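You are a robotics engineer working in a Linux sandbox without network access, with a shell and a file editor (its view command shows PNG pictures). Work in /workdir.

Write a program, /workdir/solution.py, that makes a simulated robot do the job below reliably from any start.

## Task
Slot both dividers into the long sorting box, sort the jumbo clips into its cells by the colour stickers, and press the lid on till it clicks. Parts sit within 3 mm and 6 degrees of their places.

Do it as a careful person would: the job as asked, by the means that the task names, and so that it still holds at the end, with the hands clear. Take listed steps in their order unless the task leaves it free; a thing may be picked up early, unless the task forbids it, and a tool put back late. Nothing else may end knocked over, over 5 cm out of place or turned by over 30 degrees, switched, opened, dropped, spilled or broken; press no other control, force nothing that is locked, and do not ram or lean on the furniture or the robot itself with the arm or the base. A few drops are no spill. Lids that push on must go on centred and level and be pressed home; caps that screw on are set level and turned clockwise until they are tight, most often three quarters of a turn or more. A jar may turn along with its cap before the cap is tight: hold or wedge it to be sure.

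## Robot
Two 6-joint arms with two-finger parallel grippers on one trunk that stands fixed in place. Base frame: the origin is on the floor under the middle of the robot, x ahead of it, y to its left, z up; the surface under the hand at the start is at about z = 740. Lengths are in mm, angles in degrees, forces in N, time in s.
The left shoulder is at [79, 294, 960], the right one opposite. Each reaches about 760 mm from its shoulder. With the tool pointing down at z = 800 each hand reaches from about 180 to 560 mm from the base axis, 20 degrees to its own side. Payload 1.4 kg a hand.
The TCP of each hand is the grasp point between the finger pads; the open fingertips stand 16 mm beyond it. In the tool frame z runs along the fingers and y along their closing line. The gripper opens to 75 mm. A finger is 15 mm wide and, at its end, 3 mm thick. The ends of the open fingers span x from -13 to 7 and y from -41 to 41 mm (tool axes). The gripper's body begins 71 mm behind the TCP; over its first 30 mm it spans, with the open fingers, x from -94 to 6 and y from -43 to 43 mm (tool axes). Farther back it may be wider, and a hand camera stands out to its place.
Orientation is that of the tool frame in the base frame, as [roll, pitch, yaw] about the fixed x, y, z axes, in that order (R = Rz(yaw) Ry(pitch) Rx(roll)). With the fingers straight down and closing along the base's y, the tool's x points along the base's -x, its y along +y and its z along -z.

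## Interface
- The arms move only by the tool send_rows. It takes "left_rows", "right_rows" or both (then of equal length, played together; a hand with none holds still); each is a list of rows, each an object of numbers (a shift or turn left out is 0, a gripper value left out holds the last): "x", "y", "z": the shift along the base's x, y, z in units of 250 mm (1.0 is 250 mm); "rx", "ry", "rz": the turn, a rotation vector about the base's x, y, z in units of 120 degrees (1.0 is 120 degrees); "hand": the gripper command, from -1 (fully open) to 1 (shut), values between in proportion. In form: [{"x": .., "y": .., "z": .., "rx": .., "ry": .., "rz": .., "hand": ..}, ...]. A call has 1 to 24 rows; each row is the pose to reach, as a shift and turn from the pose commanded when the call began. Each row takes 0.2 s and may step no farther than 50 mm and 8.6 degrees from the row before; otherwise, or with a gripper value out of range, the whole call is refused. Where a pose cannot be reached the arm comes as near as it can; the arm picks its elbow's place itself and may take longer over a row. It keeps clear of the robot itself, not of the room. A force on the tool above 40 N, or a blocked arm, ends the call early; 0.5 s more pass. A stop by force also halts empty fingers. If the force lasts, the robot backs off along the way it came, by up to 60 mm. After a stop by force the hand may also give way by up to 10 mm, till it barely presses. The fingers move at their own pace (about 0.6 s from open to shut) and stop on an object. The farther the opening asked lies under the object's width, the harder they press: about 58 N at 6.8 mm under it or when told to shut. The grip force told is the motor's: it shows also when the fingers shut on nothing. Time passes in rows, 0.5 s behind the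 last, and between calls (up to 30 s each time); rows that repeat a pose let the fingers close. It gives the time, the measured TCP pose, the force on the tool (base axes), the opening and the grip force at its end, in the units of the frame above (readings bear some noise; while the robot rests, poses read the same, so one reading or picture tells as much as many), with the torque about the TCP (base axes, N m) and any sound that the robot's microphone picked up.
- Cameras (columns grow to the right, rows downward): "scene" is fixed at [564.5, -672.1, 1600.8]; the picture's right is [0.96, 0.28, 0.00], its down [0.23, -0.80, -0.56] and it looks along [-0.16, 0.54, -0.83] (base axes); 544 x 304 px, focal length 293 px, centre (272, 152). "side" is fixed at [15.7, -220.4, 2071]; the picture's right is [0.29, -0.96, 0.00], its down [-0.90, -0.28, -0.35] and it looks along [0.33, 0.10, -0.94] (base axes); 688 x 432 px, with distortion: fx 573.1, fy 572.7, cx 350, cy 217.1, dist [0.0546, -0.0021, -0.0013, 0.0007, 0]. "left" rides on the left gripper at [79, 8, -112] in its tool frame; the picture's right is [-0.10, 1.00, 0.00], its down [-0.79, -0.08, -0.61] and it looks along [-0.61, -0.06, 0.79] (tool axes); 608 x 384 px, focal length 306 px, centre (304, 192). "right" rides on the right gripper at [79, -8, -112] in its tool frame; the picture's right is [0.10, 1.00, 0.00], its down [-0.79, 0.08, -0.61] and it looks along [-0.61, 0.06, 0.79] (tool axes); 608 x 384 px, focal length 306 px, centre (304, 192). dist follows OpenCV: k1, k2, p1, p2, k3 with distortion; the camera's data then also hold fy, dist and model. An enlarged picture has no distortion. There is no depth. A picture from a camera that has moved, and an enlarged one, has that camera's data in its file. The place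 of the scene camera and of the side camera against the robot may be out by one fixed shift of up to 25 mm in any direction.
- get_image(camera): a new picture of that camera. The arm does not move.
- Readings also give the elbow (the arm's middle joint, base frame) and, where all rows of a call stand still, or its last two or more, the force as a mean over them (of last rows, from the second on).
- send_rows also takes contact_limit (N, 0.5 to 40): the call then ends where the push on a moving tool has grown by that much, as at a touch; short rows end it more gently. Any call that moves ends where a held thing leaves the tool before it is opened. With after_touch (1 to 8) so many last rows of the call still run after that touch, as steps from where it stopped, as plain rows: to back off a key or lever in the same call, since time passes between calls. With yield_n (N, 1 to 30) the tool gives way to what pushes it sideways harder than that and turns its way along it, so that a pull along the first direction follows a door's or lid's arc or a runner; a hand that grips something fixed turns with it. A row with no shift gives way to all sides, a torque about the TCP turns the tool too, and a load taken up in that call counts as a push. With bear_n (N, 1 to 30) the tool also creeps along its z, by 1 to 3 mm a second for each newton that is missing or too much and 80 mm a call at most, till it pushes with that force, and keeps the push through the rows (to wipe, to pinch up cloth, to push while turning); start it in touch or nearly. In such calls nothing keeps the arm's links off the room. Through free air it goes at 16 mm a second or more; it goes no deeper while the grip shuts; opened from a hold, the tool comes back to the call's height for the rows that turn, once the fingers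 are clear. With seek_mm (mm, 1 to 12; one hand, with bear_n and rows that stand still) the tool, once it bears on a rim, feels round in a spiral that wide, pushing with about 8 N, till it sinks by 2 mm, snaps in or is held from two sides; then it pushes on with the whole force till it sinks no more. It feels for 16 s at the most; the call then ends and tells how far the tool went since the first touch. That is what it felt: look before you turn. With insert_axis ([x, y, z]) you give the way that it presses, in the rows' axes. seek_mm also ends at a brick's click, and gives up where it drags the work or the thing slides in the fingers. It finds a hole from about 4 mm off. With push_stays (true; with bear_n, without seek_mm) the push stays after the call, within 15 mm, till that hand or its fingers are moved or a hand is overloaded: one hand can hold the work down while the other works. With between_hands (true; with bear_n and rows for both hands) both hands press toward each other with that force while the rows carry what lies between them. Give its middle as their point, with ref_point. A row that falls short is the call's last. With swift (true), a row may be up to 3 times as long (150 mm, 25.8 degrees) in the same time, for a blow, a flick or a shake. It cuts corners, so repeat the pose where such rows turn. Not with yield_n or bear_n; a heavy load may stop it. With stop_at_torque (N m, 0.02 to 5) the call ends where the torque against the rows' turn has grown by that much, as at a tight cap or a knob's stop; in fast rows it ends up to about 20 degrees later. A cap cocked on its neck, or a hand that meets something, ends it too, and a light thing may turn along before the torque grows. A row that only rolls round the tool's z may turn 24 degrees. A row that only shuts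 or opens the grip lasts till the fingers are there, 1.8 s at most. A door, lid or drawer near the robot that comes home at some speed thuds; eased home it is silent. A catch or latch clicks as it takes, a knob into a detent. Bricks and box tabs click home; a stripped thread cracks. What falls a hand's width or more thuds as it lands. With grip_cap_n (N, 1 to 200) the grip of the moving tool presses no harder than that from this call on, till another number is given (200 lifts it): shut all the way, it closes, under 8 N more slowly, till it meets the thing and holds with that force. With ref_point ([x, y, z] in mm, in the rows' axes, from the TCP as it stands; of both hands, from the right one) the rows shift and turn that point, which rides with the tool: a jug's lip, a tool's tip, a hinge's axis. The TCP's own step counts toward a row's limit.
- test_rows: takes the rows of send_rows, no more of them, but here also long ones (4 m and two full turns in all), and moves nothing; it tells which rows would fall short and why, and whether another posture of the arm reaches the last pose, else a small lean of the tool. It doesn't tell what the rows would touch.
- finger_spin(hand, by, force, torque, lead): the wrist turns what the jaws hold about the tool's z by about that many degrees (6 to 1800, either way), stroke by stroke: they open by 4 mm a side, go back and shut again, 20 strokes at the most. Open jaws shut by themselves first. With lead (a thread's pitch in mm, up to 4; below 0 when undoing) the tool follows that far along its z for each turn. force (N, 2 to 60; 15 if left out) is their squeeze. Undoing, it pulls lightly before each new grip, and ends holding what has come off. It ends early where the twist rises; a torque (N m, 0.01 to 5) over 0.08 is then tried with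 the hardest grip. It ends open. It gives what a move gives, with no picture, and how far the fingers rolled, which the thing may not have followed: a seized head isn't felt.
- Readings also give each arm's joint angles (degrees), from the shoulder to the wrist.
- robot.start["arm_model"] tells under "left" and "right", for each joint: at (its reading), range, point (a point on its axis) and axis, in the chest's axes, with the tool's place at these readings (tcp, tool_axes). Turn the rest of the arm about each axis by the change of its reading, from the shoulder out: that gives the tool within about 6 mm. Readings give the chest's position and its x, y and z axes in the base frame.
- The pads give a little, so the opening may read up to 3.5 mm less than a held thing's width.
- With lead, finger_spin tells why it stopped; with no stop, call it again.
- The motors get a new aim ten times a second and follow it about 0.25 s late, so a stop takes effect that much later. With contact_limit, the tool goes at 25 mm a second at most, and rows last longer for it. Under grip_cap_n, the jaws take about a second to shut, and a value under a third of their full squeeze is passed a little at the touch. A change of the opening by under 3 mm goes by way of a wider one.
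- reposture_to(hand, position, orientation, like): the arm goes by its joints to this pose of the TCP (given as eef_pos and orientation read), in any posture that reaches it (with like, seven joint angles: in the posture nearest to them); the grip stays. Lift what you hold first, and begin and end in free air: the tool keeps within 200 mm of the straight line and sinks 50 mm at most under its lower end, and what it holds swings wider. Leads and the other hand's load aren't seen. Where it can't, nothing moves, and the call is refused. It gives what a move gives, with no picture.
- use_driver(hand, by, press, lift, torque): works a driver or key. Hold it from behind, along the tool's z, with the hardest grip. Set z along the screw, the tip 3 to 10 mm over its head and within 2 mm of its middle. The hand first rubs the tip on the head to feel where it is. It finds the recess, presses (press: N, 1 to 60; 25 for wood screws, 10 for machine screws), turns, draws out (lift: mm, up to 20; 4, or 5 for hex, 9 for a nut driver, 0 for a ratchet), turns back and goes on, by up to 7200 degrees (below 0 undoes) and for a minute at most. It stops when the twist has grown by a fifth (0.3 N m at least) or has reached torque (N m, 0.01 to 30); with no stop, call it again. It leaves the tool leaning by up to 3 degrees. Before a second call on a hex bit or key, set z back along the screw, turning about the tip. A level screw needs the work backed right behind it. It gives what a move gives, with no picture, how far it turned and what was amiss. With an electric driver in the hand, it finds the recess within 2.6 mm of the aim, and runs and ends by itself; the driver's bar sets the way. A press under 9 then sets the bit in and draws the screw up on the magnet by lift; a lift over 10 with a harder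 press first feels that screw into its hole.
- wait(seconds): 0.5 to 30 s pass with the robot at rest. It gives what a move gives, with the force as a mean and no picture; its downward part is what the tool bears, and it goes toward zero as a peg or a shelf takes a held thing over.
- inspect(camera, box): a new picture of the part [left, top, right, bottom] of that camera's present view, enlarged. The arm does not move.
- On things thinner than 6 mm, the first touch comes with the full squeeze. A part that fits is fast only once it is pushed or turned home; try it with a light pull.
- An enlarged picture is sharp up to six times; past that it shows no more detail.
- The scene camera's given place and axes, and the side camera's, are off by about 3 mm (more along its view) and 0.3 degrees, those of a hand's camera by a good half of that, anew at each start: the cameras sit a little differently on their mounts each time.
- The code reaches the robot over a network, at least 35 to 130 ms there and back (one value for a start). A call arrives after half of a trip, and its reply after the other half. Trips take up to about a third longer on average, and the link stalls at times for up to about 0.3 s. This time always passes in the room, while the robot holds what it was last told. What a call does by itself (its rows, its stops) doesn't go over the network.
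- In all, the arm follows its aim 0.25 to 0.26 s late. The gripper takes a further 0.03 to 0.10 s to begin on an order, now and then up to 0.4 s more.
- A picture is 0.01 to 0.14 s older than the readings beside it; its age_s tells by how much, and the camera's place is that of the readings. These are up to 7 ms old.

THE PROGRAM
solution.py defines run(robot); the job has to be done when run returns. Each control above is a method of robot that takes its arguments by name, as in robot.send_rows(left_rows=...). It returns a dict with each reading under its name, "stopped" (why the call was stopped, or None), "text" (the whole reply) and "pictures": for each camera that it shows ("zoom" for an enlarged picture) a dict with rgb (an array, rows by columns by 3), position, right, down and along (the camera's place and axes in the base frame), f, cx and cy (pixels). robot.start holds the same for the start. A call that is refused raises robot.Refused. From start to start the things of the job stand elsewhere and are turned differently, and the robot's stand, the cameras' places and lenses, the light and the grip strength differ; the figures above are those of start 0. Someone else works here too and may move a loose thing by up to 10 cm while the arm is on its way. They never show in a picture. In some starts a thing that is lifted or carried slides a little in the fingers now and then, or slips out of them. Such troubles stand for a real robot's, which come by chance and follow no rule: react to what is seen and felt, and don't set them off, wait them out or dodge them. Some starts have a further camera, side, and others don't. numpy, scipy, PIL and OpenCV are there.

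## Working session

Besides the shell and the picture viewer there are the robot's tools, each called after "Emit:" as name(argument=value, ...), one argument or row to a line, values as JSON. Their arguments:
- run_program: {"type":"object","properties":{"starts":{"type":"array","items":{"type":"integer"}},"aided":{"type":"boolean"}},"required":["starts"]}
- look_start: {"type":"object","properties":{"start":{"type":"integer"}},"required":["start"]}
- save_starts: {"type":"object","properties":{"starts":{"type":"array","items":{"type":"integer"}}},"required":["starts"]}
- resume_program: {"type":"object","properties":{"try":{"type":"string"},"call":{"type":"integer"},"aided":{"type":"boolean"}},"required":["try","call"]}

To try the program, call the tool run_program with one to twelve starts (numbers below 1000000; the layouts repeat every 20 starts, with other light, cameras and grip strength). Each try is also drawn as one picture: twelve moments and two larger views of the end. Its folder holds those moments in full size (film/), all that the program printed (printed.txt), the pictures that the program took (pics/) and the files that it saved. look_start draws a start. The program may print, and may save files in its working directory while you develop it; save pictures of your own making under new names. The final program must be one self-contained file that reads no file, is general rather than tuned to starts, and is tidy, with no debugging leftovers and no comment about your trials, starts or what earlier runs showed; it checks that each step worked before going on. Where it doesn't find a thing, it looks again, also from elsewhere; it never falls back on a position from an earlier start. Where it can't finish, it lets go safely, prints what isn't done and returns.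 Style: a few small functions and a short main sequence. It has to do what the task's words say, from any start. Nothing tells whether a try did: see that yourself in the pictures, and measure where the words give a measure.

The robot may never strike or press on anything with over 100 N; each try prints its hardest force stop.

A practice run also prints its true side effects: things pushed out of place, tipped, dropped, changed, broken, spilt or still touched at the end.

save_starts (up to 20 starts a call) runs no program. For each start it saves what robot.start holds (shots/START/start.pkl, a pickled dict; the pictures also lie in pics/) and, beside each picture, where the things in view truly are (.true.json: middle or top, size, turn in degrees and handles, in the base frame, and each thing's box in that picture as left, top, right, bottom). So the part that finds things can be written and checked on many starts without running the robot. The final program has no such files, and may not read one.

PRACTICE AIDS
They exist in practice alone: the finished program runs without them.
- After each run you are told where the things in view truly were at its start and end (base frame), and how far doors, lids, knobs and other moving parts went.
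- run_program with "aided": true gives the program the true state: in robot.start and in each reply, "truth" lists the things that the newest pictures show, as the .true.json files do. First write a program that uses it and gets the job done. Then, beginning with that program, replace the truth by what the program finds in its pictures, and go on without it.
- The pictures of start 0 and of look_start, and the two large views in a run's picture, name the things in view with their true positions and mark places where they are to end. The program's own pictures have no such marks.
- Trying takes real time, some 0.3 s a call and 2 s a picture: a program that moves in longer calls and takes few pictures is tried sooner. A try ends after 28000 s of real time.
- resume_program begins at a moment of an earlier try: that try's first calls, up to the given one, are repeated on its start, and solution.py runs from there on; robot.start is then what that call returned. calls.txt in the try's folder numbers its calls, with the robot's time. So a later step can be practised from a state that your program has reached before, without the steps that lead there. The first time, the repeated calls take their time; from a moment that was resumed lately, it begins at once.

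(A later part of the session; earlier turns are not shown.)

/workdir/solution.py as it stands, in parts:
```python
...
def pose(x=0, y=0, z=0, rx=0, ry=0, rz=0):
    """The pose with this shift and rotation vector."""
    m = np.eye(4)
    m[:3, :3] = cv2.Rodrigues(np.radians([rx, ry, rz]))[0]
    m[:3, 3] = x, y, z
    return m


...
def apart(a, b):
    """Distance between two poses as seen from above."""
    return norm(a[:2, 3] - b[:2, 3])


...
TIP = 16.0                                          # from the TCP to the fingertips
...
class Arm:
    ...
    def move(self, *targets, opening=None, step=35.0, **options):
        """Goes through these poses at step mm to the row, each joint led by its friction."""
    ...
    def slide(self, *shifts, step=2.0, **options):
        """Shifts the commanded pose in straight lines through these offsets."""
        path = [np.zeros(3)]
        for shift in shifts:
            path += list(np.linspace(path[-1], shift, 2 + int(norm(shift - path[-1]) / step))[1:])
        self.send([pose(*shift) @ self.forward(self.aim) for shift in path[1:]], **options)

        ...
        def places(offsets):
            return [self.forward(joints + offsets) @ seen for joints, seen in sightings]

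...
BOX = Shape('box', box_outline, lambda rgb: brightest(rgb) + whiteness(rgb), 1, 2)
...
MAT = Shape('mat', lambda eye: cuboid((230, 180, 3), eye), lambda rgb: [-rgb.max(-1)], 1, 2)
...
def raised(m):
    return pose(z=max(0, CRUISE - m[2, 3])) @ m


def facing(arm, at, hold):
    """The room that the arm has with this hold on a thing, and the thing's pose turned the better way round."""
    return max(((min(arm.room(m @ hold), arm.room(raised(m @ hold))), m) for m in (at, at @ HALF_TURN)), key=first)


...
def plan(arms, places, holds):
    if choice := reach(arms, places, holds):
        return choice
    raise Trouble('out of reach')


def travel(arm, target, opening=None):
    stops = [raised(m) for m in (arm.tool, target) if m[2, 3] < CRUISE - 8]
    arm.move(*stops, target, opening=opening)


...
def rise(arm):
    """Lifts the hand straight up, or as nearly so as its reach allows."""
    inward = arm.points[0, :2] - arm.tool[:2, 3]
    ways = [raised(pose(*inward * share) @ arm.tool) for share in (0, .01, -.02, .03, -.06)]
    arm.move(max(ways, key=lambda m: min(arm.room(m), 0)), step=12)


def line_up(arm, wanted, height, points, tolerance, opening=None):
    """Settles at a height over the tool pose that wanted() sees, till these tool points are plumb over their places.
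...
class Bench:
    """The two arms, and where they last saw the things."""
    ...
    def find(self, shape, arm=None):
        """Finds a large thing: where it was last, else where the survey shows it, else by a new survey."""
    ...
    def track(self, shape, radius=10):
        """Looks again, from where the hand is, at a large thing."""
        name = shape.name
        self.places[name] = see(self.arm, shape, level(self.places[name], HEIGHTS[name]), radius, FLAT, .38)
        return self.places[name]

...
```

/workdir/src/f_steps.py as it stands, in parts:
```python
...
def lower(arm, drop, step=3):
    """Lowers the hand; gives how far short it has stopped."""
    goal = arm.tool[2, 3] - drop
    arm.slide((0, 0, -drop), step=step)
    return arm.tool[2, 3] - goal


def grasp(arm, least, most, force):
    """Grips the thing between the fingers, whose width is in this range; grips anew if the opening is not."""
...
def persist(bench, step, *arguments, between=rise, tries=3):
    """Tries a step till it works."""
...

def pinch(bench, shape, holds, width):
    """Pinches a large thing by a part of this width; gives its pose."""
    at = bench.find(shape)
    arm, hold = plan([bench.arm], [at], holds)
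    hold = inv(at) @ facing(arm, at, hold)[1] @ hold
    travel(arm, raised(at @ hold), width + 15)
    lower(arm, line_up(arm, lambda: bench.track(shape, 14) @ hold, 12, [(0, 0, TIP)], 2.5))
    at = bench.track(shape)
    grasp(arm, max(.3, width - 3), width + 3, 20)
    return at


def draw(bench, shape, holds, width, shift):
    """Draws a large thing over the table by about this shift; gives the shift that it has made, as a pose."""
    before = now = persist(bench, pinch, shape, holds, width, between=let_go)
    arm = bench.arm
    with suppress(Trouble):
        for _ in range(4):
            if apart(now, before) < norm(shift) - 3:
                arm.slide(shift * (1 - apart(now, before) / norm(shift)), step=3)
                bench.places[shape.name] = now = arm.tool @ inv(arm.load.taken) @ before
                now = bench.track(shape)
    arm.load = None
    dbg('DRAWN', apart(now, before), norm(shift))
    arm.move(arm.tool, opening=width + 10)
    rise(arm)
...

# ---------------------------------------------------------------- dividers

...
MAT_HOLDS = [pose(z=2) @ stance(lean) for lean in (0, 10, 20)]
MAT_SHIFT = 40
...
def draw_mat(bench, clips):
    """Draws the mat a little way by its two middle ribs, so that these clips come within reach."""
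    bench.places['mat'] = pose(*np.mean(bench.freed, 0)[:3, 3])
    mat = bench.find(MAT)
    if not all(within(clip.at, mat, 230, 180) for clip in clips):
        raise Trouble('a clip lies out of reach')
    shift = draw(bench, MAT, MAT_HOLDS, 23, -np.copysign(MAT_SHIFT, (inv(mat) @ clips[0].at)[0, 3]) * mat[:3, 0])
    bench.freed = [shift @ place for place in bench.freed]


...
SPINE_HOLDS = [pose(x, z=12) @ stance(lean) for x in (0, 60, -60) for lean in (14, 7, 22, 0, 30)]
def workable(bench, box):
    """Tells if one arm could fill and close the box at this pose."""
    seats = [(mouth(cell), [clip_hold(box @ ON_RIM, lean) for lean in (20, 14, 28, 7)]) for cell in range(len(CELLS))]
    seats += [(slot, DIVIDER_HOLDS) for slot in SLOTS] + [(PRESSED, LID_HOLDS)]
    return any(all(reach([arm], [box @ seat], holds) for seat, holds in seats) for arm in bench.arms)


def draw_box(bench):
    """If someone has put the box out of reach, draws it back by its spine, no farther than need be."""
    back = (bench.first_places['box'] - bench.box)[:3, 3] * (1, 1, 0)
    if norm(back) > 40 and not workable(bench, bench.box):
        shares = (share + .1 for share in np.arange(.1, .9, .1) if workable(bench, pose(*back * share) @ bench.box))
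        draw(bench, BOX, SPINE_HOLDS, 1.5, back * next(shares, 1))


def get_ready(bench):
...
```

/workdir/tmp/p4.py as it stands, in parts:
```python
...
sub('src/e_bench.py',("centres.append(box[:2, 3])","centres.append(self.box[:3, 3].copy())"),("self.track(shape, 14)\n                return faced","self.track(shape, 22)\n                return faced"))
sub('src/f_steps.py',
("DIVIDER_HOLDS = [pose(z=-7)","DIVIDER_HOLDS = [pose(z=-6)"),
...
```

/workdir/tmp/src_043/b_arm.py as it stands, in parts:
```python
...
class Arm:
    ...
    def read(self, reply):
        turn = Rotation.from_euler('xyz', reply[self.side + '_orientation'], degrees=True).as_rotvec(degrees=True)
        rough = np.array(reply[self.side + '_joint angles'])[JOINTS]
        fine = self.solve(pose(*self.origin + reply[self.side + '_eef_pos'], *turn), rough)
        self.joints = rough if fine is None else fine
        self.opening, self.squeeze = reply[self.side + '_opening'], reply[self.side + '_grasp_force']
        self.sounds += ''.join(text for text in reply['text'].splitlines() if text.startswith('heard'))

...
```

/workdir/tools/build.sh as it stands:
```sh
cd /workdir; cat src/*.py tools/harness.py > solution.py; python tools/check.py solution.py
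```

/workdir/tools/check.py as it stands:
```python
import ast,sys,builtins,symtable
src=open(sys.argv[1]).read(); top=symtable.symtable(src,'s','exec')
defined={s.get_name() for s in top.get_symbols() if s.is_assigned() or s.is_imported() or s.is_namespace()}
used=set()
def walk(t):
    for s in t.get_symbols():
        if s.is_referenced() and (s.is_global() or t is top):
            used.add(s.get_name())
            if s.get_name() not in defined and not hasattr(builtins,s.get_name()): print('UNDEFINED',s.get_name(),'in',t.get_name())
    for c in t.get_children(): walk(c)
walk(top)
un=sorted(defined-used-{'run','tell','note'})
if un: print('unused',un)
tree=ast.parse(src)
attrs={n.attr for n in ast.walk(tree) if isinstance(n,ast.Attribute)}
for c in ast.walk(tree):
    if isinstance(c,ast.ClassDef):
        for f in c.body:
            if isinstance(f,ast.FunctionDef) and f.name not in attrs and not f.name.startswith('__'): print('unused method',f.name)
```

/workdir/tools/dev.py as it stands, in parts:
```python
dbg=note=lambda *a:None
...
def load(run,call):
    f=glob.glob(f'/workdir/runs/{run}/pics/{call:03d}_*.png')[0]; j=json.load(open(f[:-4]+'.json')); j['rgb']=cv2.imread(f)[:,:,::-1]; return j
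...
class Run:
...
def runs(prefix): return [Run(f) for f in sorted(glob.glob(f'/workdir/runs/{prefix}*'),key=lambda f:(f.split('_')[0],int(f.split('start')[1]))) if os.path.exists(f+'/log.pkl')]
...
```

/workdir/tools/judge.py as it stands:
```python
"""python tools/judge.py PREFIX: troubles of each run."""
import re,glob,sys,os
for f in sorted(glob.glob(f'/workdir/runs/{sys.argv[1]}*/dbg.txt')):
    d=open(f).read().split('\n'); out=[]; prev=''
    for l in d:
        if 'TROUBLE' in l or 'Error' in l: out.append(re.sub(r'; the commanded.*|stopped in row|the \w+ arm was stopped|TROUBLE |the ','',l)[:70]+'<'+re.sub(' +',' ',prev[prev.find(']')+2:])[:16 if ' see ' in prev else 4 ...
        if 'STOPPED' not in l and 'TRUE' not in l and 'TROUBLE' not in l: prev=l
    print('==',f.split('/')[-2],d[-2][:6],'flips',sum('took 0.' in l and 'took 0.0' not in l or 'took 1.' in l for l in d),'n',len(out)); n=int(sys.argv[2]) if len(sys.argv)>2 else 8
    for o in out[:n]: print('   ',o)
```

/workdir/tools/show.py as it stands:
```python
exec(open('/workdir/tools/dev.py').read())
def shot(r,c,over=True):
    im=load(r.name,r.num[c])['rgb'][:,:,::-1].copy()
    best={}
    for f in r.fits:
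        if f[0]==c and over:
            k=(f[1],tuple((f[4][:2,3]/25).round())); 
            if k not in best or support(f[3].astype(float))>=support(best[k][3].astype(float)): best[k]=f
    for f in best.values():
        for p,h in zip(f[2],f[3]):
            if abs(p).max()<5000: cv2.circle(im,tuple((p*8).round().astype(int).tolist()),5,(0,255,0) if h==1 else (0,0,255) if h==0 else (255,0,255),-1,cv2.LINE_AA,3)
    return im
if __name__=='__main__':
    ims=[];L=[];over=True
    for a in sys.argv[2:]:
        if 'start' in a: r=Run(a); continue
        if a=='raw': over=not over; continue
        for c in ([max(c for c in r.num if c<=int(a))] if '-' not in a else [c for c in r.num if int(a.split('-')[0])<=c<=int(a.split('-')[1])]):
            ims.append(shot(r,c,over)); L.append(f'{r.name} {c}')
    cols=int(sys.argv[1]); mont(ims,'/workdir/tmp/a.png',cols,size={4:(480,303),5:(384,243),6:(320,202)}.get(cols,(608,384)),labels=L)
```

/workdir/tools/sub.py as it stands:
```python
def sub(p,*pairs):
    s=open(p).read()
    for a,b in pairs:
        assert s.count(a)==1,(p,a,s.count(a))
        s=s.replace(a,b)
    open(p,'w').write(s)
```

```bash
cd /workdir; cat > tmp/q.py <<'E'
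exec(open('/workdir/tools/dev.py').read())
import re
for pre in ('020','021','022','023','042','043','044'):
  for rr in runs(pre):
    for m in re.finditer(r'\[(\d+)\] DRAWN (.*)',open(f'/workdir/runs/{rr.name}/dbg.txt').read()):
        e=int(m[1]); print(rr.name,m[2]); p0=h0=None
        for c in range(e-10,e+4):
            l=rr.log[c]
            if l[0]!='send_rows': continue
            side='left' if 'left_rows' in l[1] else 'right'
            T=l[2].get('truth'); T=T['things'] if isinstance(T,dict) else T
            mat=[t for t in T or [] if t['name']=='ribbed sorting mat']
            if not mat: continue
            p=np.array(mat[0]['centre']); h=np.array(l[2][side+'_eef_pos'])
            if 'grip_cap_n' in l[1] and p0 is None: p0,h0=p,h
            if p0 is not None: print('   ',c,'cmd',np.array([l[1][side+'_rows'][-1].get(k,0)*250 for k in 'xyz']).round(),'hand',(h-h0).round(),'mat',(p-p0)[:2],'F',np.array(l[2][side+'_wrist_force']).round(),l[2][side+'_opening'])
E
python tmp/q.py
```

```text
020_start162 55.89
    408 cmd [0. 0. 0.] hand [0. 0. 0.] mat [0. 0.] F [0. 0. 2.] 23.7
    409 cmd [40. -2. -0.] hand [25.  0. -0.] mat [22. -1.] F [-4.  2.  0.] 23.7
    411 cmd [26. -1. -0.] hand [48. -1. -0.] mat [45. -2.] F [-5.  2.  2.] 23.7
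    413 cmd [-14.  -0.   7.] hand [48. -2.  1.] mat [45. -2.] F [-1. -0.  0.] 33.0
    414 cmd [ 3. -3. 54.] hand [49. -2. 48.] mat [45. -2.] F [-1. -1. -2.] 33.0
    415 cmd [ 0.  0. 30.] hand [50. -3. 79.] mat [45. -2.] F [-0. -0. -2.] 33.0
020_start166 39.04
    437 cmd [0. 0. 0.] hand [0. 0. 0.] mat [0. 0.] F [2. 0. 2.] 23.8
    438 cmd [-40.   5.   0.] hand [-18.   1.   0.] mat [-16.   2.] F [ 8. -3.  2.] 23.8
    440 cmd [-22.   3.   0.] hand [-39.   3.   0.] mat [-37.   4.] F [ 6. -2.  2.] 23.8
    442 cmd [27. -5.  9.] hand [-38.   1.   0.] mat [-37.   4.] F [-2.  0.  0.] 32.6
    443 cmd [ 3. -4. 54.] hand [-41.   2.  43.] mat [-37.   4.] F [ 2. -2. -2.] 32.7
    444 cmd [-3.  1. 30.] hand [-40.   3.  73.] mat [-37.   4.] F [ 0.  0. -2.] 32.7
021_start180 40.25
    439 cmd [0. 0. 0.] hand [0. 0. 0.] mat [0. 0.] F [1. 0. 4.] 23.7
    440 cmd [-38.  13.   0.] hand [-16.   5.   0.] mat [-12.   5.] F [ 6. -2.  3.] 23.8
    442 cmd [-18.   6.   0.] hand [-30.  10.   1.] mat [-26.  10.] F [ 7. -1.  3.] 23.8
    444 cmd [-4.  1.  0.] hand [-34.  12.   0.] mat [-30.  12.] F [ 7. -1.  2.] 23.8
    446 cmd [27. -8.  7.] hand [-33.  12.   1.] mat [-30.  12.] F [-1.  1. -1.] 33.0
    447 cmd [ 4. -1. 55.] hand [-35.  14.  45.] mat [-30.  12.] F [-0.  1. -1.] 33.0
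    448 cmd [-3.  2. 30.] hand [-37.  15.  75.] mat [-30.  12.] F [-4.  1. -1.] 33.0
021_start183 39.50
    408 cmd [0. 0. 0.] hand [0. 0. 0.] mat [0. 0.] F [-1.  2.  1.] 24.0
    409 cmd [40. -1. -0.] hand [24. -0.  0.] mat [22. -2.] F [-6.  2.  1.] 24.0
    411 cmd [17. -1. -0.] hand [41. -1.  0.] mat [38. -3.] F [-5. -0.  1.] 24.0
    413 cmd [-13.  -0.   5.] hand [40.  1.  1.] mat [38. -3.] F [-1.  1.  1.] 33.0
    414 cmd [ 2.  1. 54.] hand [40.  1. 50.] mat [38. -3.] F [ 0.  1. -2.] 32.9
    415 cmd [-0. -0. 30.] hand [42.  0. 81.] mat [38. -3.] F [-0.  1. -2.] 32.9
022_start202 38.59
    409 cmd [0. 0. 0.] hand [0. 0. 0.] mat [0. 0.] F [0. 1. 3.] 23.8
    410 cmd [40. -2. -0.] hand [21.  2.  0.] mat [18.  1.] F [-6.  2.  2.] 23.8
    412 cmd [20. -1. -0.] hand [40.  1. -0.] mat [36.  0.] F [-6.  2.  1.] 23.8
    414 cmd [-15.   1.   6.] hand [42.  1. -0.] mat [36.  0.] F [ 1. -1.  0.] 32.8
    415 cmd [ 5. -2. 54.] hand [43.  1. 47.] mat [36.  0.] F [-1. -1. -2.] 32.8
    416 cmd [ 0.  1. 30.] hand [44.  0. 77.] mat [36.  0.] F [-0.  1. -2.] 32.8
022_start206 39.12
    426 cmd [0. 0. 0.] hand [0. 0. 0.] mat [0. 0.] F [-2.  2.  1.] 23.8
    427 cmd [-40.   5.   0.] hand [-19.   2.   0.] mat [-16.   2.] F [ 7. -3.  2.] 23.8
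    429 cmd [-21.   3.   0.] hand [-39.   3.   0.] mat [-36.   4.] F [ 7. -2.  2.] 23.8
    431 cmd [26. -5.  8.] hand [-38.   2.   2.] mat [-37.   4.] F [ 1. -1.  1.] 32.7
    432 cmd [ 4. -2. 53.] hand [-38.   4.  40.] mat [-37.   4.] F [-3.  1. -2.] 32.7
    433 cmd [-1.  2. 30.] hand [-39.   4.  72.] mat [-37.   4.] F [ 3. -3. -2.] 32.7
023_start220 38.28
    417 cmd [0. 0. 0.] hand [0. 0. 0.] mat [0. 0.] F [-4.  3.  2.] 23.6
    418 cmd [-38.  13.   0.] hand [-19.   7.   0.] mat [-16.   6.] F [ 7. -3.  2.] 23.7
    420 cmd [-19.   7.   0.] hand [-37.  13.   0.] mat [-33.  12.] F [ 6. -2.  2.] 23.7
    422 cmd [24. -7.  7.] hand [-38.  15.   1.] mat [-33.  12.] F [-1.  1. -1.] 32.8
    423 cmd [ 1.  0. 55.] hand [-38.  15.  47.] mat [-33.  12.] F [-0. -0. -1.] 32.8
    424 cmd [-0.  0. 30.] hand [-37.  15.  79.] mat [-33.  12.] F [-0.  1. -2.] 32.8
023_start223 40.41
    383 cmd [0. 0. 0.] hand [0. 0. 0.] mat [0. 0.] F [-1.  2.  3.] 23.6
    384 cmd [40. -1. -0.] hand [19.  2. -0.] mat [16.  0.] F [-4.  1.  2.] 23.7
    386 cmd [12. -0. -0.] hand [32.  2.  0.] mat [29.  0.] F [-6.  1.  2.] 23.7
    388 cmd [-17.   0.   5.] hand [32.  2.  0.] mat [29. -1.] F [-2.  0.  0.] 32.9
    389 cmd [ 3. -1. 54.] hand [32.  2. 49.] mat [29. -1.] F [-0. -1. -1.] 32.9
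    390 cmd [ 0.  0. 30.] hand [33.  1. 80.] mat [29. -1.] F [-1.  1. -1.] 32.9
042_start260 38.29
    450 cmd [0. 0. 0.] hand [0. 0. 0.] mat [0. 0.] F [-5.  2.  1.] 23.9
    451 cmd [-38.  13.   0.] hand [-19.   7.   0.] mat [-16.   6.] F [ 7. -2.  1.] 23.9
    453 cmd [-20.   7.   0.] hand [-38.  13.   0.] mat [-35.  12.] F [ 8. -2.  2.] 23.9
    455 cmd [23. -7.  8.] hand [-37.  14.   1.] mat [-35.  12.] F [-1.  1. -1.] 32.9
    456 cmd [ 3.  1. 55.] hand [-36.  16.  48.] mat [-35.  12.] F [ 2. -2. -2.] 32.9
    457 cmd [-0.  2. 30.] hand [-35.  16.  79.] mat [-35.  12.] F [-1.  0. -2.] 32.9
042_start262 39.32
    416 cmd [0. 0. 0.] hand [0. 0. 0.] mat [0. 0.] F [ 1. -0.  1.] 23.7
    417 cmd [40. -2. -0.] hand [27.  1.  0.] mat [24.  0.] F [-4.  2.  0.] 23.8
    419 cmd [14. -1. -0.] hand [41. -0.  0.] mat [38. -2.] F [-4.  2.  1.] 23.8
    421 cmd [-11.   0.   6.] hand [41.  0.  1.] mat [38. -2.] F [ 0.  0. -1.] 32.6
    422 cmd [ 3. -1. 55.] hand [41.  0. 49.] mat [38. -2.] F [-0. -1. -1.] 32.6
    423 cmd [-1.  0. 30.] hand [42. -0. 79.] mat [38. -2.] F [ 0.  0. -2.] 32.6
042_start263 41.66
    405 cmd [0. 0. 0.] hand [0. 0. 0.] mat [0. 0.] F [-2.  1.  2.] 23.7
    406 cmd [40. -1. -0.] hand [21.  2. -0.] mat [19.  0.] F [-4.  1.  1.] 23.8
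    408 cmd [20. -0. -0.] hand [44.  1.  0.] mat [41. -1.] F [-4.  1.  0.] 23.8
    410 cmd [-13.  -0.   5.] hand [42.  2.  0.] mat [41. -1.] F [-0. -0.  0.] 32.8
    411 cmd [ 2.  0. 54.] hand [43.  3. 50.] mat [41. -1.] F [ 0.  0. -2.] 33.0
    412 cmd [ 0.  1. 30.] hand [43.  2. 80.] mat [41. -1.] F [ 3. -1. -1.] 33.0
042_start266 42.30
    443 cmd [0. 0. 0.] hand [0. 0. 0.] mat [0. 0.] F [-6.  3.  1.] 23.9
    444 cmd [-40.   4.   0.] hand [-17.   1.   0.] mat [-16.   2.] F [ 6. -2.  3.] 23.8
    446 cmd [-23.   3.   0.] hand [-42.   3.   0.] mat [-41.   4.] F [ 6. -3.  1.] 23.8
    448 cmd [24. -6. 10.] hand [-41.   3.   2.] mat [-41.   4.] F [-2.  0. -0.] 32.5
    449 cmd [ 3. -1. 55.] hand [-40.   2.  48.] mat [-41.   4.] F [ 5. -2. -2.] 32.5
    450 cmd [ 1. -0. 30.] hand [-38.   1.  79.] mat [-41.   4.] F [-2.  3. -3.] 32.5
043_start143 40.86
    385 cmd [0. 0. 0.] hand [0. 0. 0.] mat [0. 0.] F [1. 1. 3.] 23.5
    386 cmd [40. -0. -0.] hand [21.  2. -0.] mat [18.  0.] F [-5.  0.  2.] 23.6
    388 cmd [ 9. -0. -0.] hand [30.  2. -0.] mat [27.  0.] F [-5.  2.  1.] 23.5
    390 cmd [ 4. -0. -0.] hand [35.  1. -0.] mat [33. -1.] F [-5.  2.  3.] 23.5
    392 cmd [-13.  -1.   4.] hand [34.  1.  0.] mat [33. -1.] F [-1. -0. -0.] 32.6
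    393 cmd [ 2. -1. 54.] hand [36. -0. 50.] mat [33. -1.] F [-0.  1. -2.] 32.6
    394 cmd [ 1. -1. 30.] hand [39. -0. 81.] mat [33. -1.] F [ 0. -0. -1.] 32.6
043_start263 39.75
    398 cmd [0. 0. 0.] hand [0. 0. 0.] mat [0. 0.] F [-1.  0.  2.] 23.6
    399 cmd [40. -1. -0.] hand [24.  1.  0.] mat [21.  0.] F [-5. -0.  2.] 23.7
    401 cmd [ 7. -0. -0.] hand [31.  1.  0.] mat [29.  0.] F [-4.  2.  1.] 23.7
    403 cmd [-13.   1.   5.] hand [30.  3.  1.] mat [29.  0.] F [-0. -1. -0.] 33.0
    404 cmd [ 2.  1. 54.] hand [30.  3. 48.] mat [29.  0.] F [ 0.  0. -2.] 33.0
    405 cmd [-1.  0. 30.] hand [31.  3. 79.] mat [29.  0.] F [-1.  0. -2.] 33.0
043_start282 47.81
    398 cmd [0. 0. 0.] hand [0. 0. 0.] mat [0. 0.] F [ 0. -1.  2.] 23.9
    399 cmd [40. -3. -1.] hand [22.  0. -0.] mat [20. -2.] F [-6.  2.  2.] 23.9
    401 cmd [27. -2. -0.] hand [50. -2. -0.] mat [46. -5.] F [-6.  2.  1.] 23.9
    403 cmd [-13.  -1.   6.] hand [49. -1.  2.] mat [46. -4.] F [-2.  1.  0.] 32.9
    404 cmd [ 2. -1. 55.] hand [50. -2. 48.] mat [46. -4.] F [ 0. -0. -2.] 32.9
    405 cmd [ 1. -1. 30.] hand [52. -4. 79.] mat [46. -4.] F [-2.  2. -2.] 32.9
044_start220 51.32 40.00
    414 cmd [0. 0. 0.] hand [0. 0. 0.] mat [0. 0.] F [ 3. -1.  2.] 24.0
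    415 cmd [-38.  12.   0.] hand [-18.   6.   0.] mat [-14.   5.] F [ 7. -2.  4.] 24.1
    417 cmd [-30.  10.   0.] hand [-45.  15.   0.] mat [-40.  14.] F [ 6. -2.  2.] 24.1
    419 cmd [27. -8.  8.] hand [-46.  14.   1.] mat [-41.  14.] F [-2.  0.  0.] 32.9
    420 cmd [ 2. -3. 55.] hand [-47.  14.  45.] mat [-41.  14.] F [0. 1. 0.] 32.9
    421 cmd [-2.  1. 30.] hand [-47.  14.  78.] mat [-41.  14.] F [-4.  2. -2.] 32.9
044_start262 43.90 40.00
    384 cmd [0. 0. 0.] hand [0. 0. 0.] mat [0. 0.] F [ 0. -0.  3.] 23.7
    385 cmd [40. -2.  0.] hand [23. -0. -0.] mat [21. -2.] F [-7.  4.  3.] 23.8
    387 cmd [18. -1.  0.] hand [41. -2.  0.] mat [38. -5.] F [-7.  3.  5.] 23.8
    389 cmd [10. -1.  0.] hand [51. -3.  0.] mat [48. -5.] F [-6.  2.  1.] 23.8
    391 cmd [-13.  -1.   6.] hand [50. -4.  2.] mat [48. -6.] F [-1.  1. -2.] 32.8
    392 cmd [ 2. -2. 54.] hand [52. -4. 49.] mat [48. -6.] F [-1.  0. -2.] 32.8
    393 cmd [ 1. -0. 30.] hand [52. -6. 79.] mat [48. -6.] F [-1.  0. -3.] 32.8
044_start283 40.63 40.00
    394 cmd [0. 0. 0.] hand [0. 0. 0.] mat [0. 0.] F [1. 1. 3.] 23.6
    395 cmd [40. -1.  0.] hand [19.  1.  0.] mat [16.  0.] F [-5.  1.  2.] 23.6
    397 cmd [28. -1.  0.] hand [48. -2.  0.] mat [44. -3.] F [-8.  2.  4.] 23.6
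    399 cmd [-17.  -1.   6.] hand [48. -2.  1.] mat [45. -3.] F [ 2. -0.  0.] 32.9
    400 cmd [ 3. -2. 54.] hand [47. -2. 49.] mat [45. -3.] F [-0.  1. -3.] 32.9
    401 cmd [-1.  0. 30.] hand [47. -2. 80.] mat [45. -3.] F [ 1. -1. -1.] 32.9
044_start286 39.69 40.00
    438 cmd [0. 0. 0.] hand [0. 0. 0.] mat [0. 0.] F [ 3. -3.  3.] 23.8
    439 cmd [-40.   5.   0.] hand [-21.   2.   0.] mat [-19.   3.] F [ 8. -2.  1.] 23.8
    441 cmd [-19.   2.   0.] hand [-39.   4.   0.] mat [-37.   4.] F [ 8. -4.  2.] 23.8
    443 cmd [24. -5.  9.] hand [-38.   3.   1.] mat [-37.   4.] F [-2.  1. -0.] 32.7
    444 cmd [ 4. -2. 54.] hand [-38.   4.  45.] mat [-37.   4.] F [ 0.  0. -1.] 32.7
    445 cmd [-1.  2. 30.] hand [-38.   4.  76.] mat [-37.   4.] F [ 1.  0. -2.] 32.7
```

```bash
cd /workdir && cat > tmp/e.py <<'E'
import sys; sys.path.insert(0,'tools')
from sub import sub
s=open('src/f_steps.py').read()
i=s.index('def pinch('); j=s.index('# ---------------------------------------------------------------- dividers')
s=s[:i]+'''def pinch(bench, shape, holds, width):
    """Pinches a large thing by a part of this width."""
    at = bench.find(shape)
    arm, hold = plan([bench.arm], [at], holds)
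    hold = inv(at) @ facing(arm, at, hold)[1] @ hold
    travel(arm, raised(at @ hold), width + 15)
    lower(arm, line_up(arm, lambda: bench.track(shape, 14) @ hold, 12, [(0, 0, TIP)], 2.5))
    grasp(arm, max(.3, width - 3), width + 3, 20)


def draw(bench, shape, holds, width, shift):
    """Draws a large thing over the table by this shift, in several pulls as the arm gives way."""
    persist(bench, pinch, shape, holds, width, between=let_go)
    arm = bench.arm
    with suppress(Trouble):
        for _ in range(4):
            if (rest := norm(shift) - apart(arm.tool, arm.load.taken)) > 3:
                arm.slide(shift * rest / norm(shift), step=3)
    dbg('DRAWN', apart(arm.tool, arm.load.taken), norm(shift))
    arm.load, bench.places[shape.name] = None, pose(*shift) @ bench.places[shape.name]
    arm.move(arm.tool, opening=width + 10)
    rise(arm)


'''+s[j:]
open('src/f_steps.py','w').write(s)
sub('src/f_steps.py',
('''    shift = draw(bench, MAT, MAT_HOLDS, 23, -np.copysign(MAT_SHIFT, (inv(mat) @ clips[0].at)[0, 3]) * mat[:3, 0])
    bench.freed = [shift @ place for place in bench.freed]
''','''    shift = -np.copysign(MAT_SHIFT, (inv(mat) @ clips[0].at)[0, 3]) * mat[:3, 0]
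    draw(bench, MAT, MAT_HOLDS, 23, shift)
    bench.freed = [pose(*shift) @ place for place in bench.freed]
'''),
('''        draw(bench, BOX, SPINE_HOLDS, 1.5, back * next(shares, 1))
''','''        draw(bench, BOX, SPINE_HOLDS, 1.5, back * next(shares, 1))
        bench.find(BOX)
'''))
E
python tmp/e.py; sh tools/build.sh
cat >> solution.py <<'E'
_binit = Bench.__init__
def _b(s, r):
    _binit(s, r); s.first_places['box'] = pose(281.93, -74.55, 741.68, rz=34.42)
Bench.__init__ = _b
E
sed -n 30,45p runs/043_start283/calls.txt | cut -c1-150; ls tmp/*.py; grep -n "start" tmp/exp41.py 2>/dev/null | head
```

```text
unused ['_sys']
30 34.6 s inspect
31 36.7 s send_rows
32 36.8 s inspect
33 36.9 s inspect
34 37.0 s inspect
35 40.1 s send_rows
36 40.2 s inspect
37 40.3 s inspect
38 41.4 s send_rows
39 43.4 s send_rows
40 43.5 s inspect
41 45.6 s send_rows
42 45.7 s inspect
43 48.1 s send_rows
44 48.2 s inspect
45 48.3 s inspect
tmp/body.py
tmp/body2.py
tmp/bx.py
tmp/bxs.py
tmp/col.py
tmp/col2.py
tmp/col2b.py
tmp/col3.py
tmp/colb.py
tmp/div.py
tmp/div2.py
tmp/drops.py
tmp/drops2.py
tmp/ds.py
tmp/e.py
tmp/exp.py
tmp/exp10.py
tmp/exp14.py
tmp/exp16.py
tmp/exp17.py
tmp/feas.py
tmp/feas2.py
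tmp/final_025.py
tmp/id.py
tmp/id2.py
tmp/id3.py
tmp/id4.py
tmp/ih.py
tmp/inhand.py
tmp/inhand2.py
tmp/lid.py
tmp/lid2.py
tmp/moved.py
tmp/p1.py
tmp/p2.py
tmp/p3.py
tmp/p4.py
tmp/pd.py
tmp/press.py
tmp/q.py
tmp/q2.py
tmp/sv.py
tmp/t.py
tmp/truths.py
tmp/up.py
tmp/v1.py
```

```bash
cd /workdir && ls -d runs/04[01]*; sed -n '/^def tell/,$p' runs/041*/solution.py | head -50
```

```text
runs/040_start256
runs/041_start249
def tell(arm):
    r = arm.robot.last
    if r.get('truth'):
        T = r['truth']['things'] if isinstance(r['truth'], dict) else r['truth']
        dbg('TRUE', [(t['name'][-7:], t['centre'], t['yaw'], t['tilt'], t.get('foot_top_z')) for t in T if 'long' in t['name']])
```

Emit:
resume_program(
  try="043_start283",
  call=39,
  aided=true,
)

```text
start 283: the program ran to its end; ended at 43 s after 0 calls; force stops 0; side effects: none; picture: runs/045_start283/film.png
truly, at the start (base frame, mm): long sorting box middle [284.0, -70.0, 750.0], turned 33.0 degrees; box divider middle [254.0, -196.0, 755.0], turned -89.0 degrees; box divider middle [255.0, -246.0, 755.0], turned -89.0 degrees; jumbo clip middle [202.0, 201.0, 751.0], turned -94.0 degrees; jumbo clip middle [204.0, 117.0, 751.0], turned 76.0 degrees; jumbo clip middle [248.0, 199.0, 751.0], turned -86.0 degrees; jumbo clip middle [249.0, 115.0, 751.0], turned 107.0 degrees; jumbo clip middle [291.0, 197.0, 751.0], turned -78.0 degrees; jumbo clip middle [291.0, 114.0, 751.0], turned 77.0 degrees; jumbo clip middle [336.0, 196.0, 751.0], turned 92.0 degrees; jumbo clip middle [339.0, 115.0, 751.0], turned -99.0 degrees; jumbo clip middle [384.0, 197.0, 751.0], turned -99.0 degrees; jumbo clip middle [382.0, 112.0, 751.0], turned -99.0 degrees; long box lid middle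 [373.0, -367.0, 744.0], turned -108.0 degrees; ribbed sorting mat middle [293.0, 156.0, 745.0], turned -90.0 degrees; slotted block middle [254.0, -220.0, 747.0], turned -89.0 degrees
truly, at the end (base frame, mm): long sorting box middle [234.0, -131.0, 750.0], turned 33.0 degrees; box divider middle [254.0, -196.0, 755.0], turned -89.0 degrees; box divider middle [255.0, -246.0, 755.0], turned -89.0 degrees; jumbo clip middle [202.0, 201.0, 751.0], turned -94.0 degrees; jumbo clip middle [204.0, 117.0, 751.0], turned 76.0 degrees; jumbo clip middle [248.0, 199.0, 751.0], turned -86.0 degrees; jumbo clip middle [249.0, 115.0, 751.0], turned 107.0 degrees; jumbo clip middle [291.0, 197.0, 751.0], turned -78.0 degrees; jumbo clip middle [291.0, 114.0, 751.0], turned 77.0 degrees; jumbo clip middle [336.0, 196.0, 751.0], turned 92.0 degrees; jumbo clip middle [339.0, 115.0, 751.0], turned -99.0 degrees; jumbo clip middle [384.0, 197.0, 751.0], turned -99.0 degrees; jumbo clip middle [382.0, 112.0, 751.0], turned -99.0 degrees; long box lid middle [373.0, -367.0, 744.0], turned -108.0 degrees; slotted block middle [254.0, -220.0, 747.0], turned -89.0 degrees; ribbed sorting mat middle [293.0, 156.0, 745.0], turned -90.0 degrees
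CRASH                ~~~^^^^^^^^^^^^^
  File "solution.py", line 296, in __init__
    self.lens = lens = robot.start['pictures'][side]
                       ~~~~~~~~~~~~~~~~~~~~~~~^^^^^^
KeyError: 'right'
```

```bash
cd /workdir && sh tools/build.sh; cat > tmp/shim45.py <<'E'
_binit = Bench.__init__
def _b(s, r):
    r.start = {**r.start, 'pictures': {k: r.get_image(camera=k)['pictures'][k] for k in ('left', 'right')}}
    _binit(s, r); s.first_places['box'] = pose(281.93, -74.55, 741.68, rz=34.42)
Bench.__init__ = _b
E
cat tmp/shim45.py >> solution.py
```

```text
unused ['_sys']
```

Emit:
resume_program(
  try="043_start283",
  call=39,
  aided=true,
)

```text
start 283: the program ran to its end; ended at 2279 s after 1694 calls; force stops 0; side effects: none; picture: runs/046_start283/film.png
truly, at the start (base frame, mm): long sorting box middle [284.0, -70.0, 750.0], turned 33.0 degrees; box divider middle [254.0, -196.0, 755.0], turned -89.0 degrees; box divider middle [255.0, -246.0, 755.0], turned -89.0 degrees; jumbo clip middle [202.0, 201.0, 751.0], turned -94.0 degrees; jumbo clip middle [204.0, 117.0, 751.0], turned 76.0 degrees; jumbo clip middle [248.0, 199.0, 751.0], turned -86.0 degrees; jumbo clip middle [249.0, 115.0, 751.0], turned 107.0 degrees; jumbo clip middle [291.0, 197.0, 751.0], turned -78.0 degrees; jumbo clip middle [291.0, 114.0, 751.0], turned 77.0 degrees; jumbo clip middle [336.0, 196.0, 751.0], turned 92.0 degrees; jumbo clip middle [339.0, 115.0, 751.0], turned -99.0 degrees; jumbo clip middle [384.0, 197.0, 751.0], turned -99.0 degrees; jumbo clip middle [382.0, 112.0, 751.0], turned -99.0 degrees; long box lid middle [373.0, -367.0, 744.0], turned -108.0 degrees; ribbed sorting mat middle [293.0, 156.0, 745.0], turned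 -90.0 degrees; slotted block middle [254.0, -220.0, 747.0], turned -89.0 degrees
truly, at the end (base frame, mm): long sorting box middle [265.0, -101.0, 750.0], turned 31.0 degrees; box divider middle [291.0, -86.0, 751.0], turned 30.0 degrees; box divider middle [239.0, -116.0, 751.0], turned 31.0 degrees; jumbo clip middle [241.0, 201.0, 751.0], turned -95.0 degrees; jumbo clip middle [242.0, 117.0, 751.0], turned 76.0 degrees; jumbo clip middle [255.0, -86.0, 744.0], turned 32.0 degrees; jumbo clip middle [272.0, -112.0, 743.0], turned 33.0 degrees; jumbo clip middle [306.0, -55.0, 744.0], turned -149.0 degrees; jumbo clip middle [323.0, -81.0, 743.0], turned -150.0 degrees; jumbo clip middle [269.0, -109.0, 744.0], turned 40.0 degrees; jumbo clip middle [257.0, -89.0, 743.0], turned 33.0 degrees; jumbo clip middle [400.0, 185.0, 755.0], turned -93.0 degrees; jumbo clip middle [309.0, -60.0, 743.0], turned 33.0 degrees; long box lid middle [373.0, -367.0, 744.0], turned -108.0 degrees; slotted block middle [254.0, -220.0, 747.0], turned -89.0 degrees; ribbed sorting mat middle [331.0, 156.0, 745.0], turned -91.0 degrees
Not done: clips, lid (not every clip could be found and picked up).
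```

```bash
cd /workdir; python tools/judge.py 046 40 | cut -c1-200; grep -E "DRAWN|CLIP|calibrated|find box|turns|TROUBLE|took" runs/046*/dbg.txt | cut -c1-150 | head -90
```

```text
== 046_start283 [1686] flips 6 n 91
    [189] left arm fell short<see clip 0.36 [-
    [391] drop_clip box is not where it was<see box 0.07 [11
    [397] drop_clip box is not where it was<see box 0.20 [-0
    [403] box is not where it was<see box 0.12 [-0
    [428] drop_clip box is not where it was<see box 0.20 [-0
    [434] drop_clip box is not where it was<see box 0.10 [ 7
    [440] box is not where it was<see box 0.22 [-0
    [465] drop_clip box is not where it was<see box 0.22 [-0
    [471] drop_clip box is not where it was<see box 0.18 [ 0
    [481] box is not where it was<see box 0.07 [ 9
    [506] drop_clip box is not where it was<see box 0.16 [ 0
    [512] drop_clip box is not where it was<see box 0.29 [-0
    [518] box is not where it was<see box 0.13 [ 0
    [545] drop_clip box is not where it was<see box 0.27 [-2
    [551] drop_clip box is not where it was<see box 0.27 [ 0
    [557] box is not where it was<see box 0.16 [ 0
    [615] drop_clip box is not where it was<see box 0.16 [-0
    [621] drop_clip box is not where it was<see box 0.09 [ 8
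    [627] box is not where it was<see box 0.16 [ 0
    [652] drop_clip box is not where it was<see box 0.23 [-0
    [658] drop_clip box is not where it was<see box 0.22 [-0
    [664] box is not where it was<see box 0.15 [-0
    [687] drop_clip box is not where it was<see box 0.11 [ 7
    [693] drop_clip box is not where it was<see box 0.29 [-0
    [699] box is not where it was<see box 0.07 [ 1
    [724] drop_clip box is not where it was<see box 0.23 [-0
    [730] drop_clip box is not where it was<see box 0.15 [ 2
    [736] box is not where it was<see box 0.24 [ 0
    [761] drop_clip box is not where it was<see box 0.24 [-0
    [767] drop_clip box is not where it was<see box 0.29 [ 0
    [773] box is not where it was<see box 0.15 [ 0
    [832] drop_clip box is not where it was<see box 0.16 [-0
    [838] drop_clip box is not where it was<see box 0.18 [-0
    [844] box is not where it was<see box 0.13 [ 0
    [867] drop_clip box is not where it was<see box 0.13 [-0
    [873] drop_clip box is not where it was<see box 0.08 [10
    [879] box is not where it was<see box 0.29 [-0
    [904] drop_clip box is not where it was<see box 0.15 [-2
    [910] drop_clip box is not where it was<see box 0.14 [ 0
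    [920] box is not where it was<see box 0.14 [-1
[28] find box 0.85 [ 232.16 -136.22  742.78    0.11    1.96   34.4 ]
[38] calibrated right True [-0.   -0.26  0.35 -1.51  0.74 -0.38] [ 243.5  -131.36  742.17    0.22    0.01   34.61] [ 86.8  165.81  82.6  121.39 170.2 
[43] find box 0.77 [ 233.98 -132.35  744.2    -1.3     1.32   38.54]
[53] calibrated left True [ 0.    0.56 -0.36  0.89  0.43 -6.5 ] [ 234.97 -127.28  741.36    0.05    0.02   32.51] [105.   158.55  94.17 124.8  153.71 
[53] turns [-8.53  4.09  0.  ] [ 239.24 -129.32  741.3     0.      0.     32.51]
[58] find box 0.89 [ 237.71 -131.28  740.9    -0.      0.39   34.66]
[70] took 0.90 30.60
[72] DRAWN 41.42 41.67
[76] find box 0.85 [ 267.19 -101.31  742.42    0.71    0.58   31.3 ]
[91] took 46.40 15.70
[131] took 46.10 16.10
[154] find box 0.91 [ 268.35 -101.93  741.75    0.25    0.38   31.64]
[189] TROUBLE the left arm fell short
[193] CLIP 1 1 left [  0. -20.] [253.4  114.84 746.27]
[203] took 0.70 36.00
[217] CLIP 3 3 left [  0. -20.] [294.69 114.87 747.28]
[223] took 10.00 28.20
[238] CLIP 2 2 left [  0. -14.] [343.32 117.47 748.16]
[246] took 9.80 27.60
[275] CLIP 4 4 left [  0. -20.] [386.07 113.5  746.79]
[281] took 10.10 25.30
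[300] CLIP 2 2 left [  0. -14.] [251.89 201.34 748.27]
[308] took 9.80 24.50
[323] CLIP 4 4 left [  0. -20.] [294.7  198.22 747.13]
[339] took 0.50 34.00
[353] CLIP 1 1 left [  0. -20.] [339.34 197.2  746.94]
[361] took 0.60 54.60
[377] CLIP 0 0 left [ 0. -7.] [387.13 198.31 746.17]
[385] took 10.20 26.60
[391] TROUBLE drop_clip the box is not where it was
[397] TROUBLE drop_clip the box is not where it was
[403] TROUBLE the box is not where it was
[414] CLIP 0 0 left [ 0. -7.] [382.49 197.69 745.36]
[422] took 10.10 23.40
[428] TROUBLE drop_clip the box is not where it was
[434] TROUBLE drop_clip the box is not where it was
[440] TROUBLE the box is not where it was
[451] CLIP 0 0 left [ 0. -7.] [380.35 198.9  745.57]
[459] took 9.70 26.70
[465] TROUBLE drop_clip the box is not where it was
[471] TROUBLE drop_clip the box is not where it was
[476] find box 0.77 [269.02 -97.55 742.24  -0.46   0.08  29.76]
[481] TROUBLE the box is not where it was
[492] CLIP 0 0 left [ 0. -7.] [379.46 197.81 745.31]
[500] took 10.10 21.20
[506] TROUBLE drop_clip the box is not where it was
[512] TROUBLE drop_clip the box is not where it was
[518] TROUBLE the box is not where it was
[529] CLIP 0 0 left [ 0. -7.] [377.75 197.15 745.55]
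[539] took 9.80 21.40
[545] TROUBLE drop_clip the box is not where it was
[551] TROUBLE drop_clip the box is not where it was
[557] TROUBLE the box is not where it was
[570] find box 0.80 [ 268.43 -100.51  741.81    0.06    0.19   32.31]
[599] CLIP 0 0 left [ 0. -7.] [375.85 195.07 745.6 ]
[609] took 9.90 26.40
[615] TROUBLE drop_clip the box is not where it was
[621] TROUBLE drop_clip the box is not where it was
[627] TROUBLE the box is not where it was
[638] CLIP 0 0 left [ 0. -7.] [372.83 196.01 746.07]
[646] took 10.00 27.30
[652] TROUBLE drop_clip the box is not where it was
[658] TROUBLE drop_clip the box is not where it was
[664] TROUBLE the box is not where it was
[675] CLIP 0 0 left [ 0. -7.] [373.94 196.46 745.98]
[681] took 9.90 22.90
[687] TROUBLE drop_clip the box is not where it was
[693] TROUBLE drop_clip the box is not where it was
[699] TROUBLE the box is not where it was
[712] CLIP 0 0 left [ 0. -7.] [374.39 196.33 745.73]
[718] took 10.00 19.40
[724] TROUBLE drop_clip the box is not where it was
[730] TROUBLE drop_clip the box is not where it was
[736] TROUBLE the box is not where it was
[747] CLIP 0 0 left [ 0. -7.] [375.24 195.14 745.17]
[755] took 10.00 26.60
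[761] TROUBLE drop_clip the box is not where it was
[767] TROUBLE drop_clip the box is not where it was
[773] TROUBLE the box is not where it was
[786] find box 0.80 [ 268.48 -100.48  741.44    0.11   -0.     32.27]
[814] CLIP 0 0 left [ 0. -7.] [372.37 192.64 745.4 ]
[826] took 10.10 26.60
[832] TROUBLE drop_clip the box is not where it was
[838] TROUBLE drop_clip the box is not where it was
[844] TROUBLE the box is not where it was
[855] CLIP 0 0 left [ 0. -7.] [374.49 194.51 745.66]
[861] took 10.70 12.30
[867] TROUBLE drop_clip the box is not where it was
[873] TROUBLE drop_clip the box is not where it was
[879] TROUBLE the box is not where it was
```

```bash
cd /workdir && awk -F'[][]' '($2>=183 && $2<=193)||($2>=385 && $2<=404)' runs/046*/dbg.txt | cut -c1-170; rm -f tmp/a.png; python tools/show.py 3 046_start283 388 390 391 394 187 188; cat > tmp/q.py <<'E'
exec(open('/workdir/tools/dev.py').read())
r=Run('046_start283')
for c in list(range(184,192))+list(range(386,393)):
    l=r.log[c]; rep=l[2]
    if l[0]!='send_rows': continue
    side='left' if 'left_rows' in l[1] else 'right'
    print(c,side,len(l[1][side+'_rows']),np.array(rep[side+'_eef_pos']),np.array(rep[side+'_orientation']),np.array(rep[side+'_joint angles']),[t for t in rep['text'].splitlines() if 'reach' in t])
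E
python tmp/q.py | cut -c1-330
```

```text
[189] TROUBLE the left arm fell short
[193] see clip 1.00 [-4.24  5.24 -3.73 -0.07  0.16 -2.2 ] 746.27
[193] tint [0.02 1.06]
[193] CLIP 1 1 left [  0. -20.] [253.4  114.84 746.27]
[385] took 10.20 26.60
[388] see box 0.52 [ 2.28  2.29 -0.79  0.23 -0.33 -0.11] 740.51
[389] see box 0.57 [-0.18 -0.13 -0.5   0.4  -0.24  0.02] 740.80
[391] see box 0.07 [11.09  0.15  0.95 -0.01 -0.04  3.55] 742.25
[391] TROUBLE drop_clip the box is not where it was
[394] see box 0.49 [ 0.06 -1.34  0.34  0.33 -0.29  0.08] 741.64
[395] see box 0.50 [ 0.01 -0.01  0.39  0.38 -0.33 -0.03] 741.69
[397] see box 0.20 [-0.08  0.16 -0.16  0.12 -0.1   0.14] 741.14
[397] TROUBLE drop_clip the box is not where it was
[400] see box 0.46 [-0.23  0.67  0.28  0.31 -0.31  0.03] 741.58
[401] see box 0.46 [ 0.18  0.05  0.18  0.39 -0.38  0.06] 741.48
[403] see box 0.12 [-0.09 -0.46 -0.45  0.01 -0.04 -0.03] 740.85
[403] TROUBLE the box is not where it was
185 right 7 [ 226.2 -276.1  985.5] [ 178.8    1.7 -176.1] [  6.5 -14.8   0.  115.9  77.1  88.9   2.5] []
187 right 2 [ 226.5 -275.9  985.1] [ 178.8    1.6 -176. ] [  6.5 -14.6   0.  115.9  77.1  88.9   2.5] []
188 right 8 [ 253.2 -464.   948.8] [179.3  -1.6 149.7] [-39.1   7.4   0.  104.1  70.1  89.6  -8.8] []
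189 left 16 [255.6 126.3 824.8] [-173.3   21.8  120.6] [ 35.9   2.3   0.  140.4  19.7  75.3 -22.5] []
190 left 1 [255.7 125.8 824.8] [-173.4   21.9  120.5] [ 36.    2.3   0.  140.4  19.6  75.3 -22.5] []
191 left 2 [255.5 125.5 825.1] [-173.4   21.9  120.4] [ 36.1   2.3   0.  140.4  19.6  75.3 -22.4] []
386 left 5 [382.3 193.3 809.7] [179.4   7.8  86.6] [ 21.8  25.3   0.  113.3  38.3  82.8 -71.3] []
387 left 19 [ 223.3 -146.   810.6] [-179.4    5.7 -144. ] [ 66.7  51.1   0.   69.1  60.5  95.7 102.7] []
390 left 8 [ 224.4 -141.1  784.7] [-179.4    6.5 -143.9] [ 66.6  52.5   0.   72.7  55.7  96.4 102.7] []
392 left 4 [ 224.5 -140.7  810.6] [-179.3    6.5 -143.9] [ 66.6  50.1   0.   70.9  59.8  96.5 102.7] []
```

View /workdir/tmp/a.png

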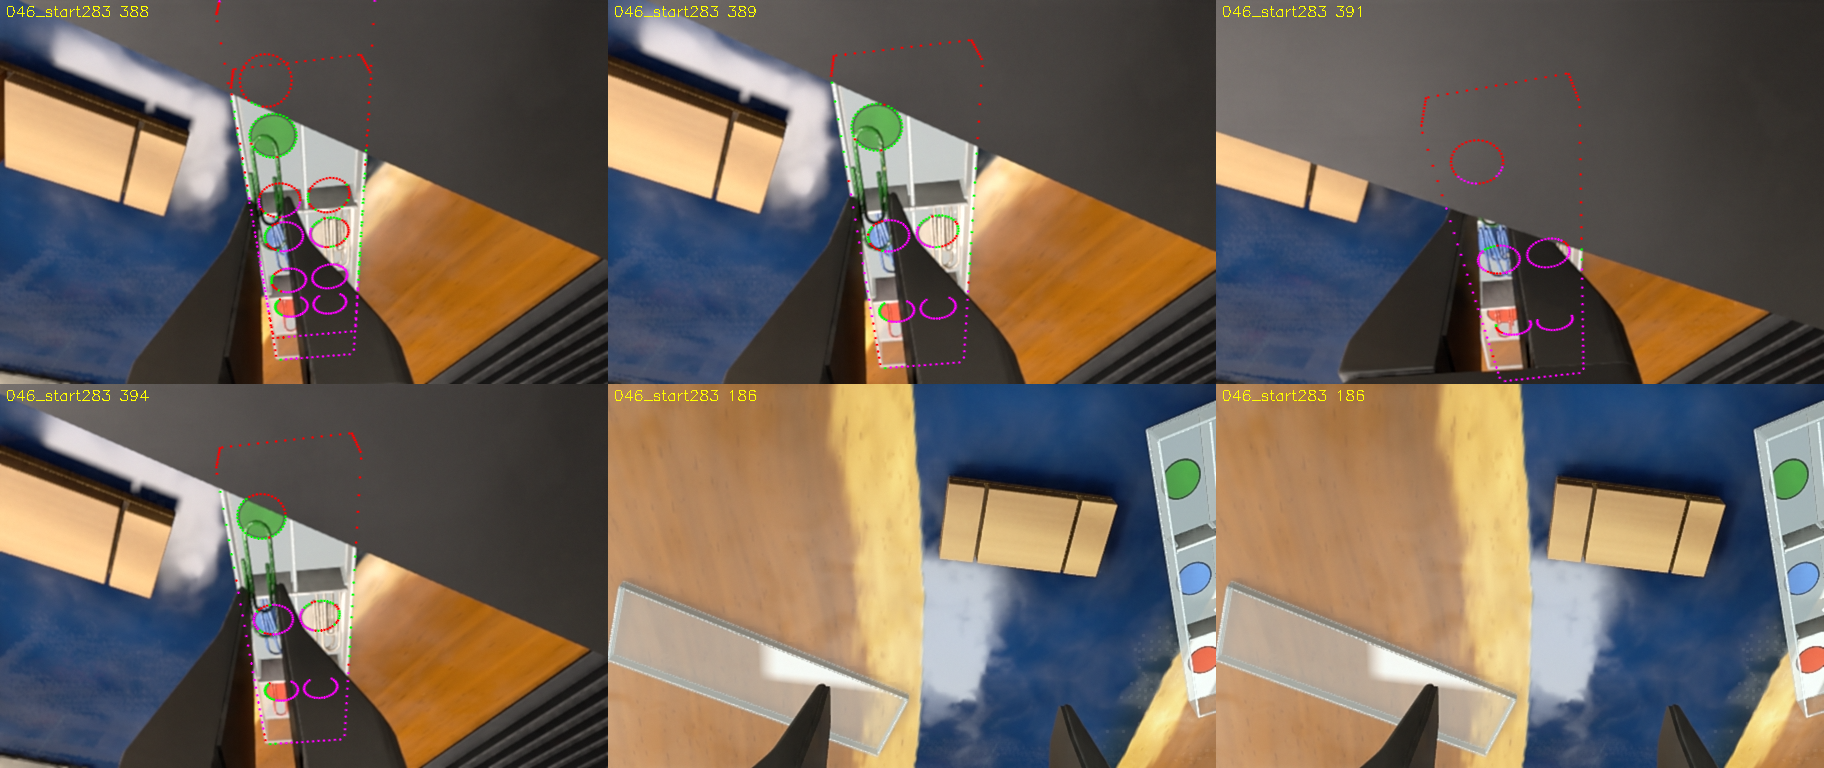

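```bash
cd /workdir && cat > tmp/e.py <<'E'
import sys; sys.path.insert(0,'tools')
from sub import sub
sub('src/f_steps.py',
("for lean in (20, 14, 28, 7)]) for cell","for lean in (20, 14, 28)]) for cell"),
('"""Tells if one arm could fill and close the box at this pose."""','"""Tells if one arm could fill and close the box with ease at this pose."""'),
("has put the box out of reach,","has put the box out of easy reach,"))
E
python tmp/e.py; sh tools/build.sh; cat tmp/shim45.py >> solution.py
```

```text
unused ['_sys']
```

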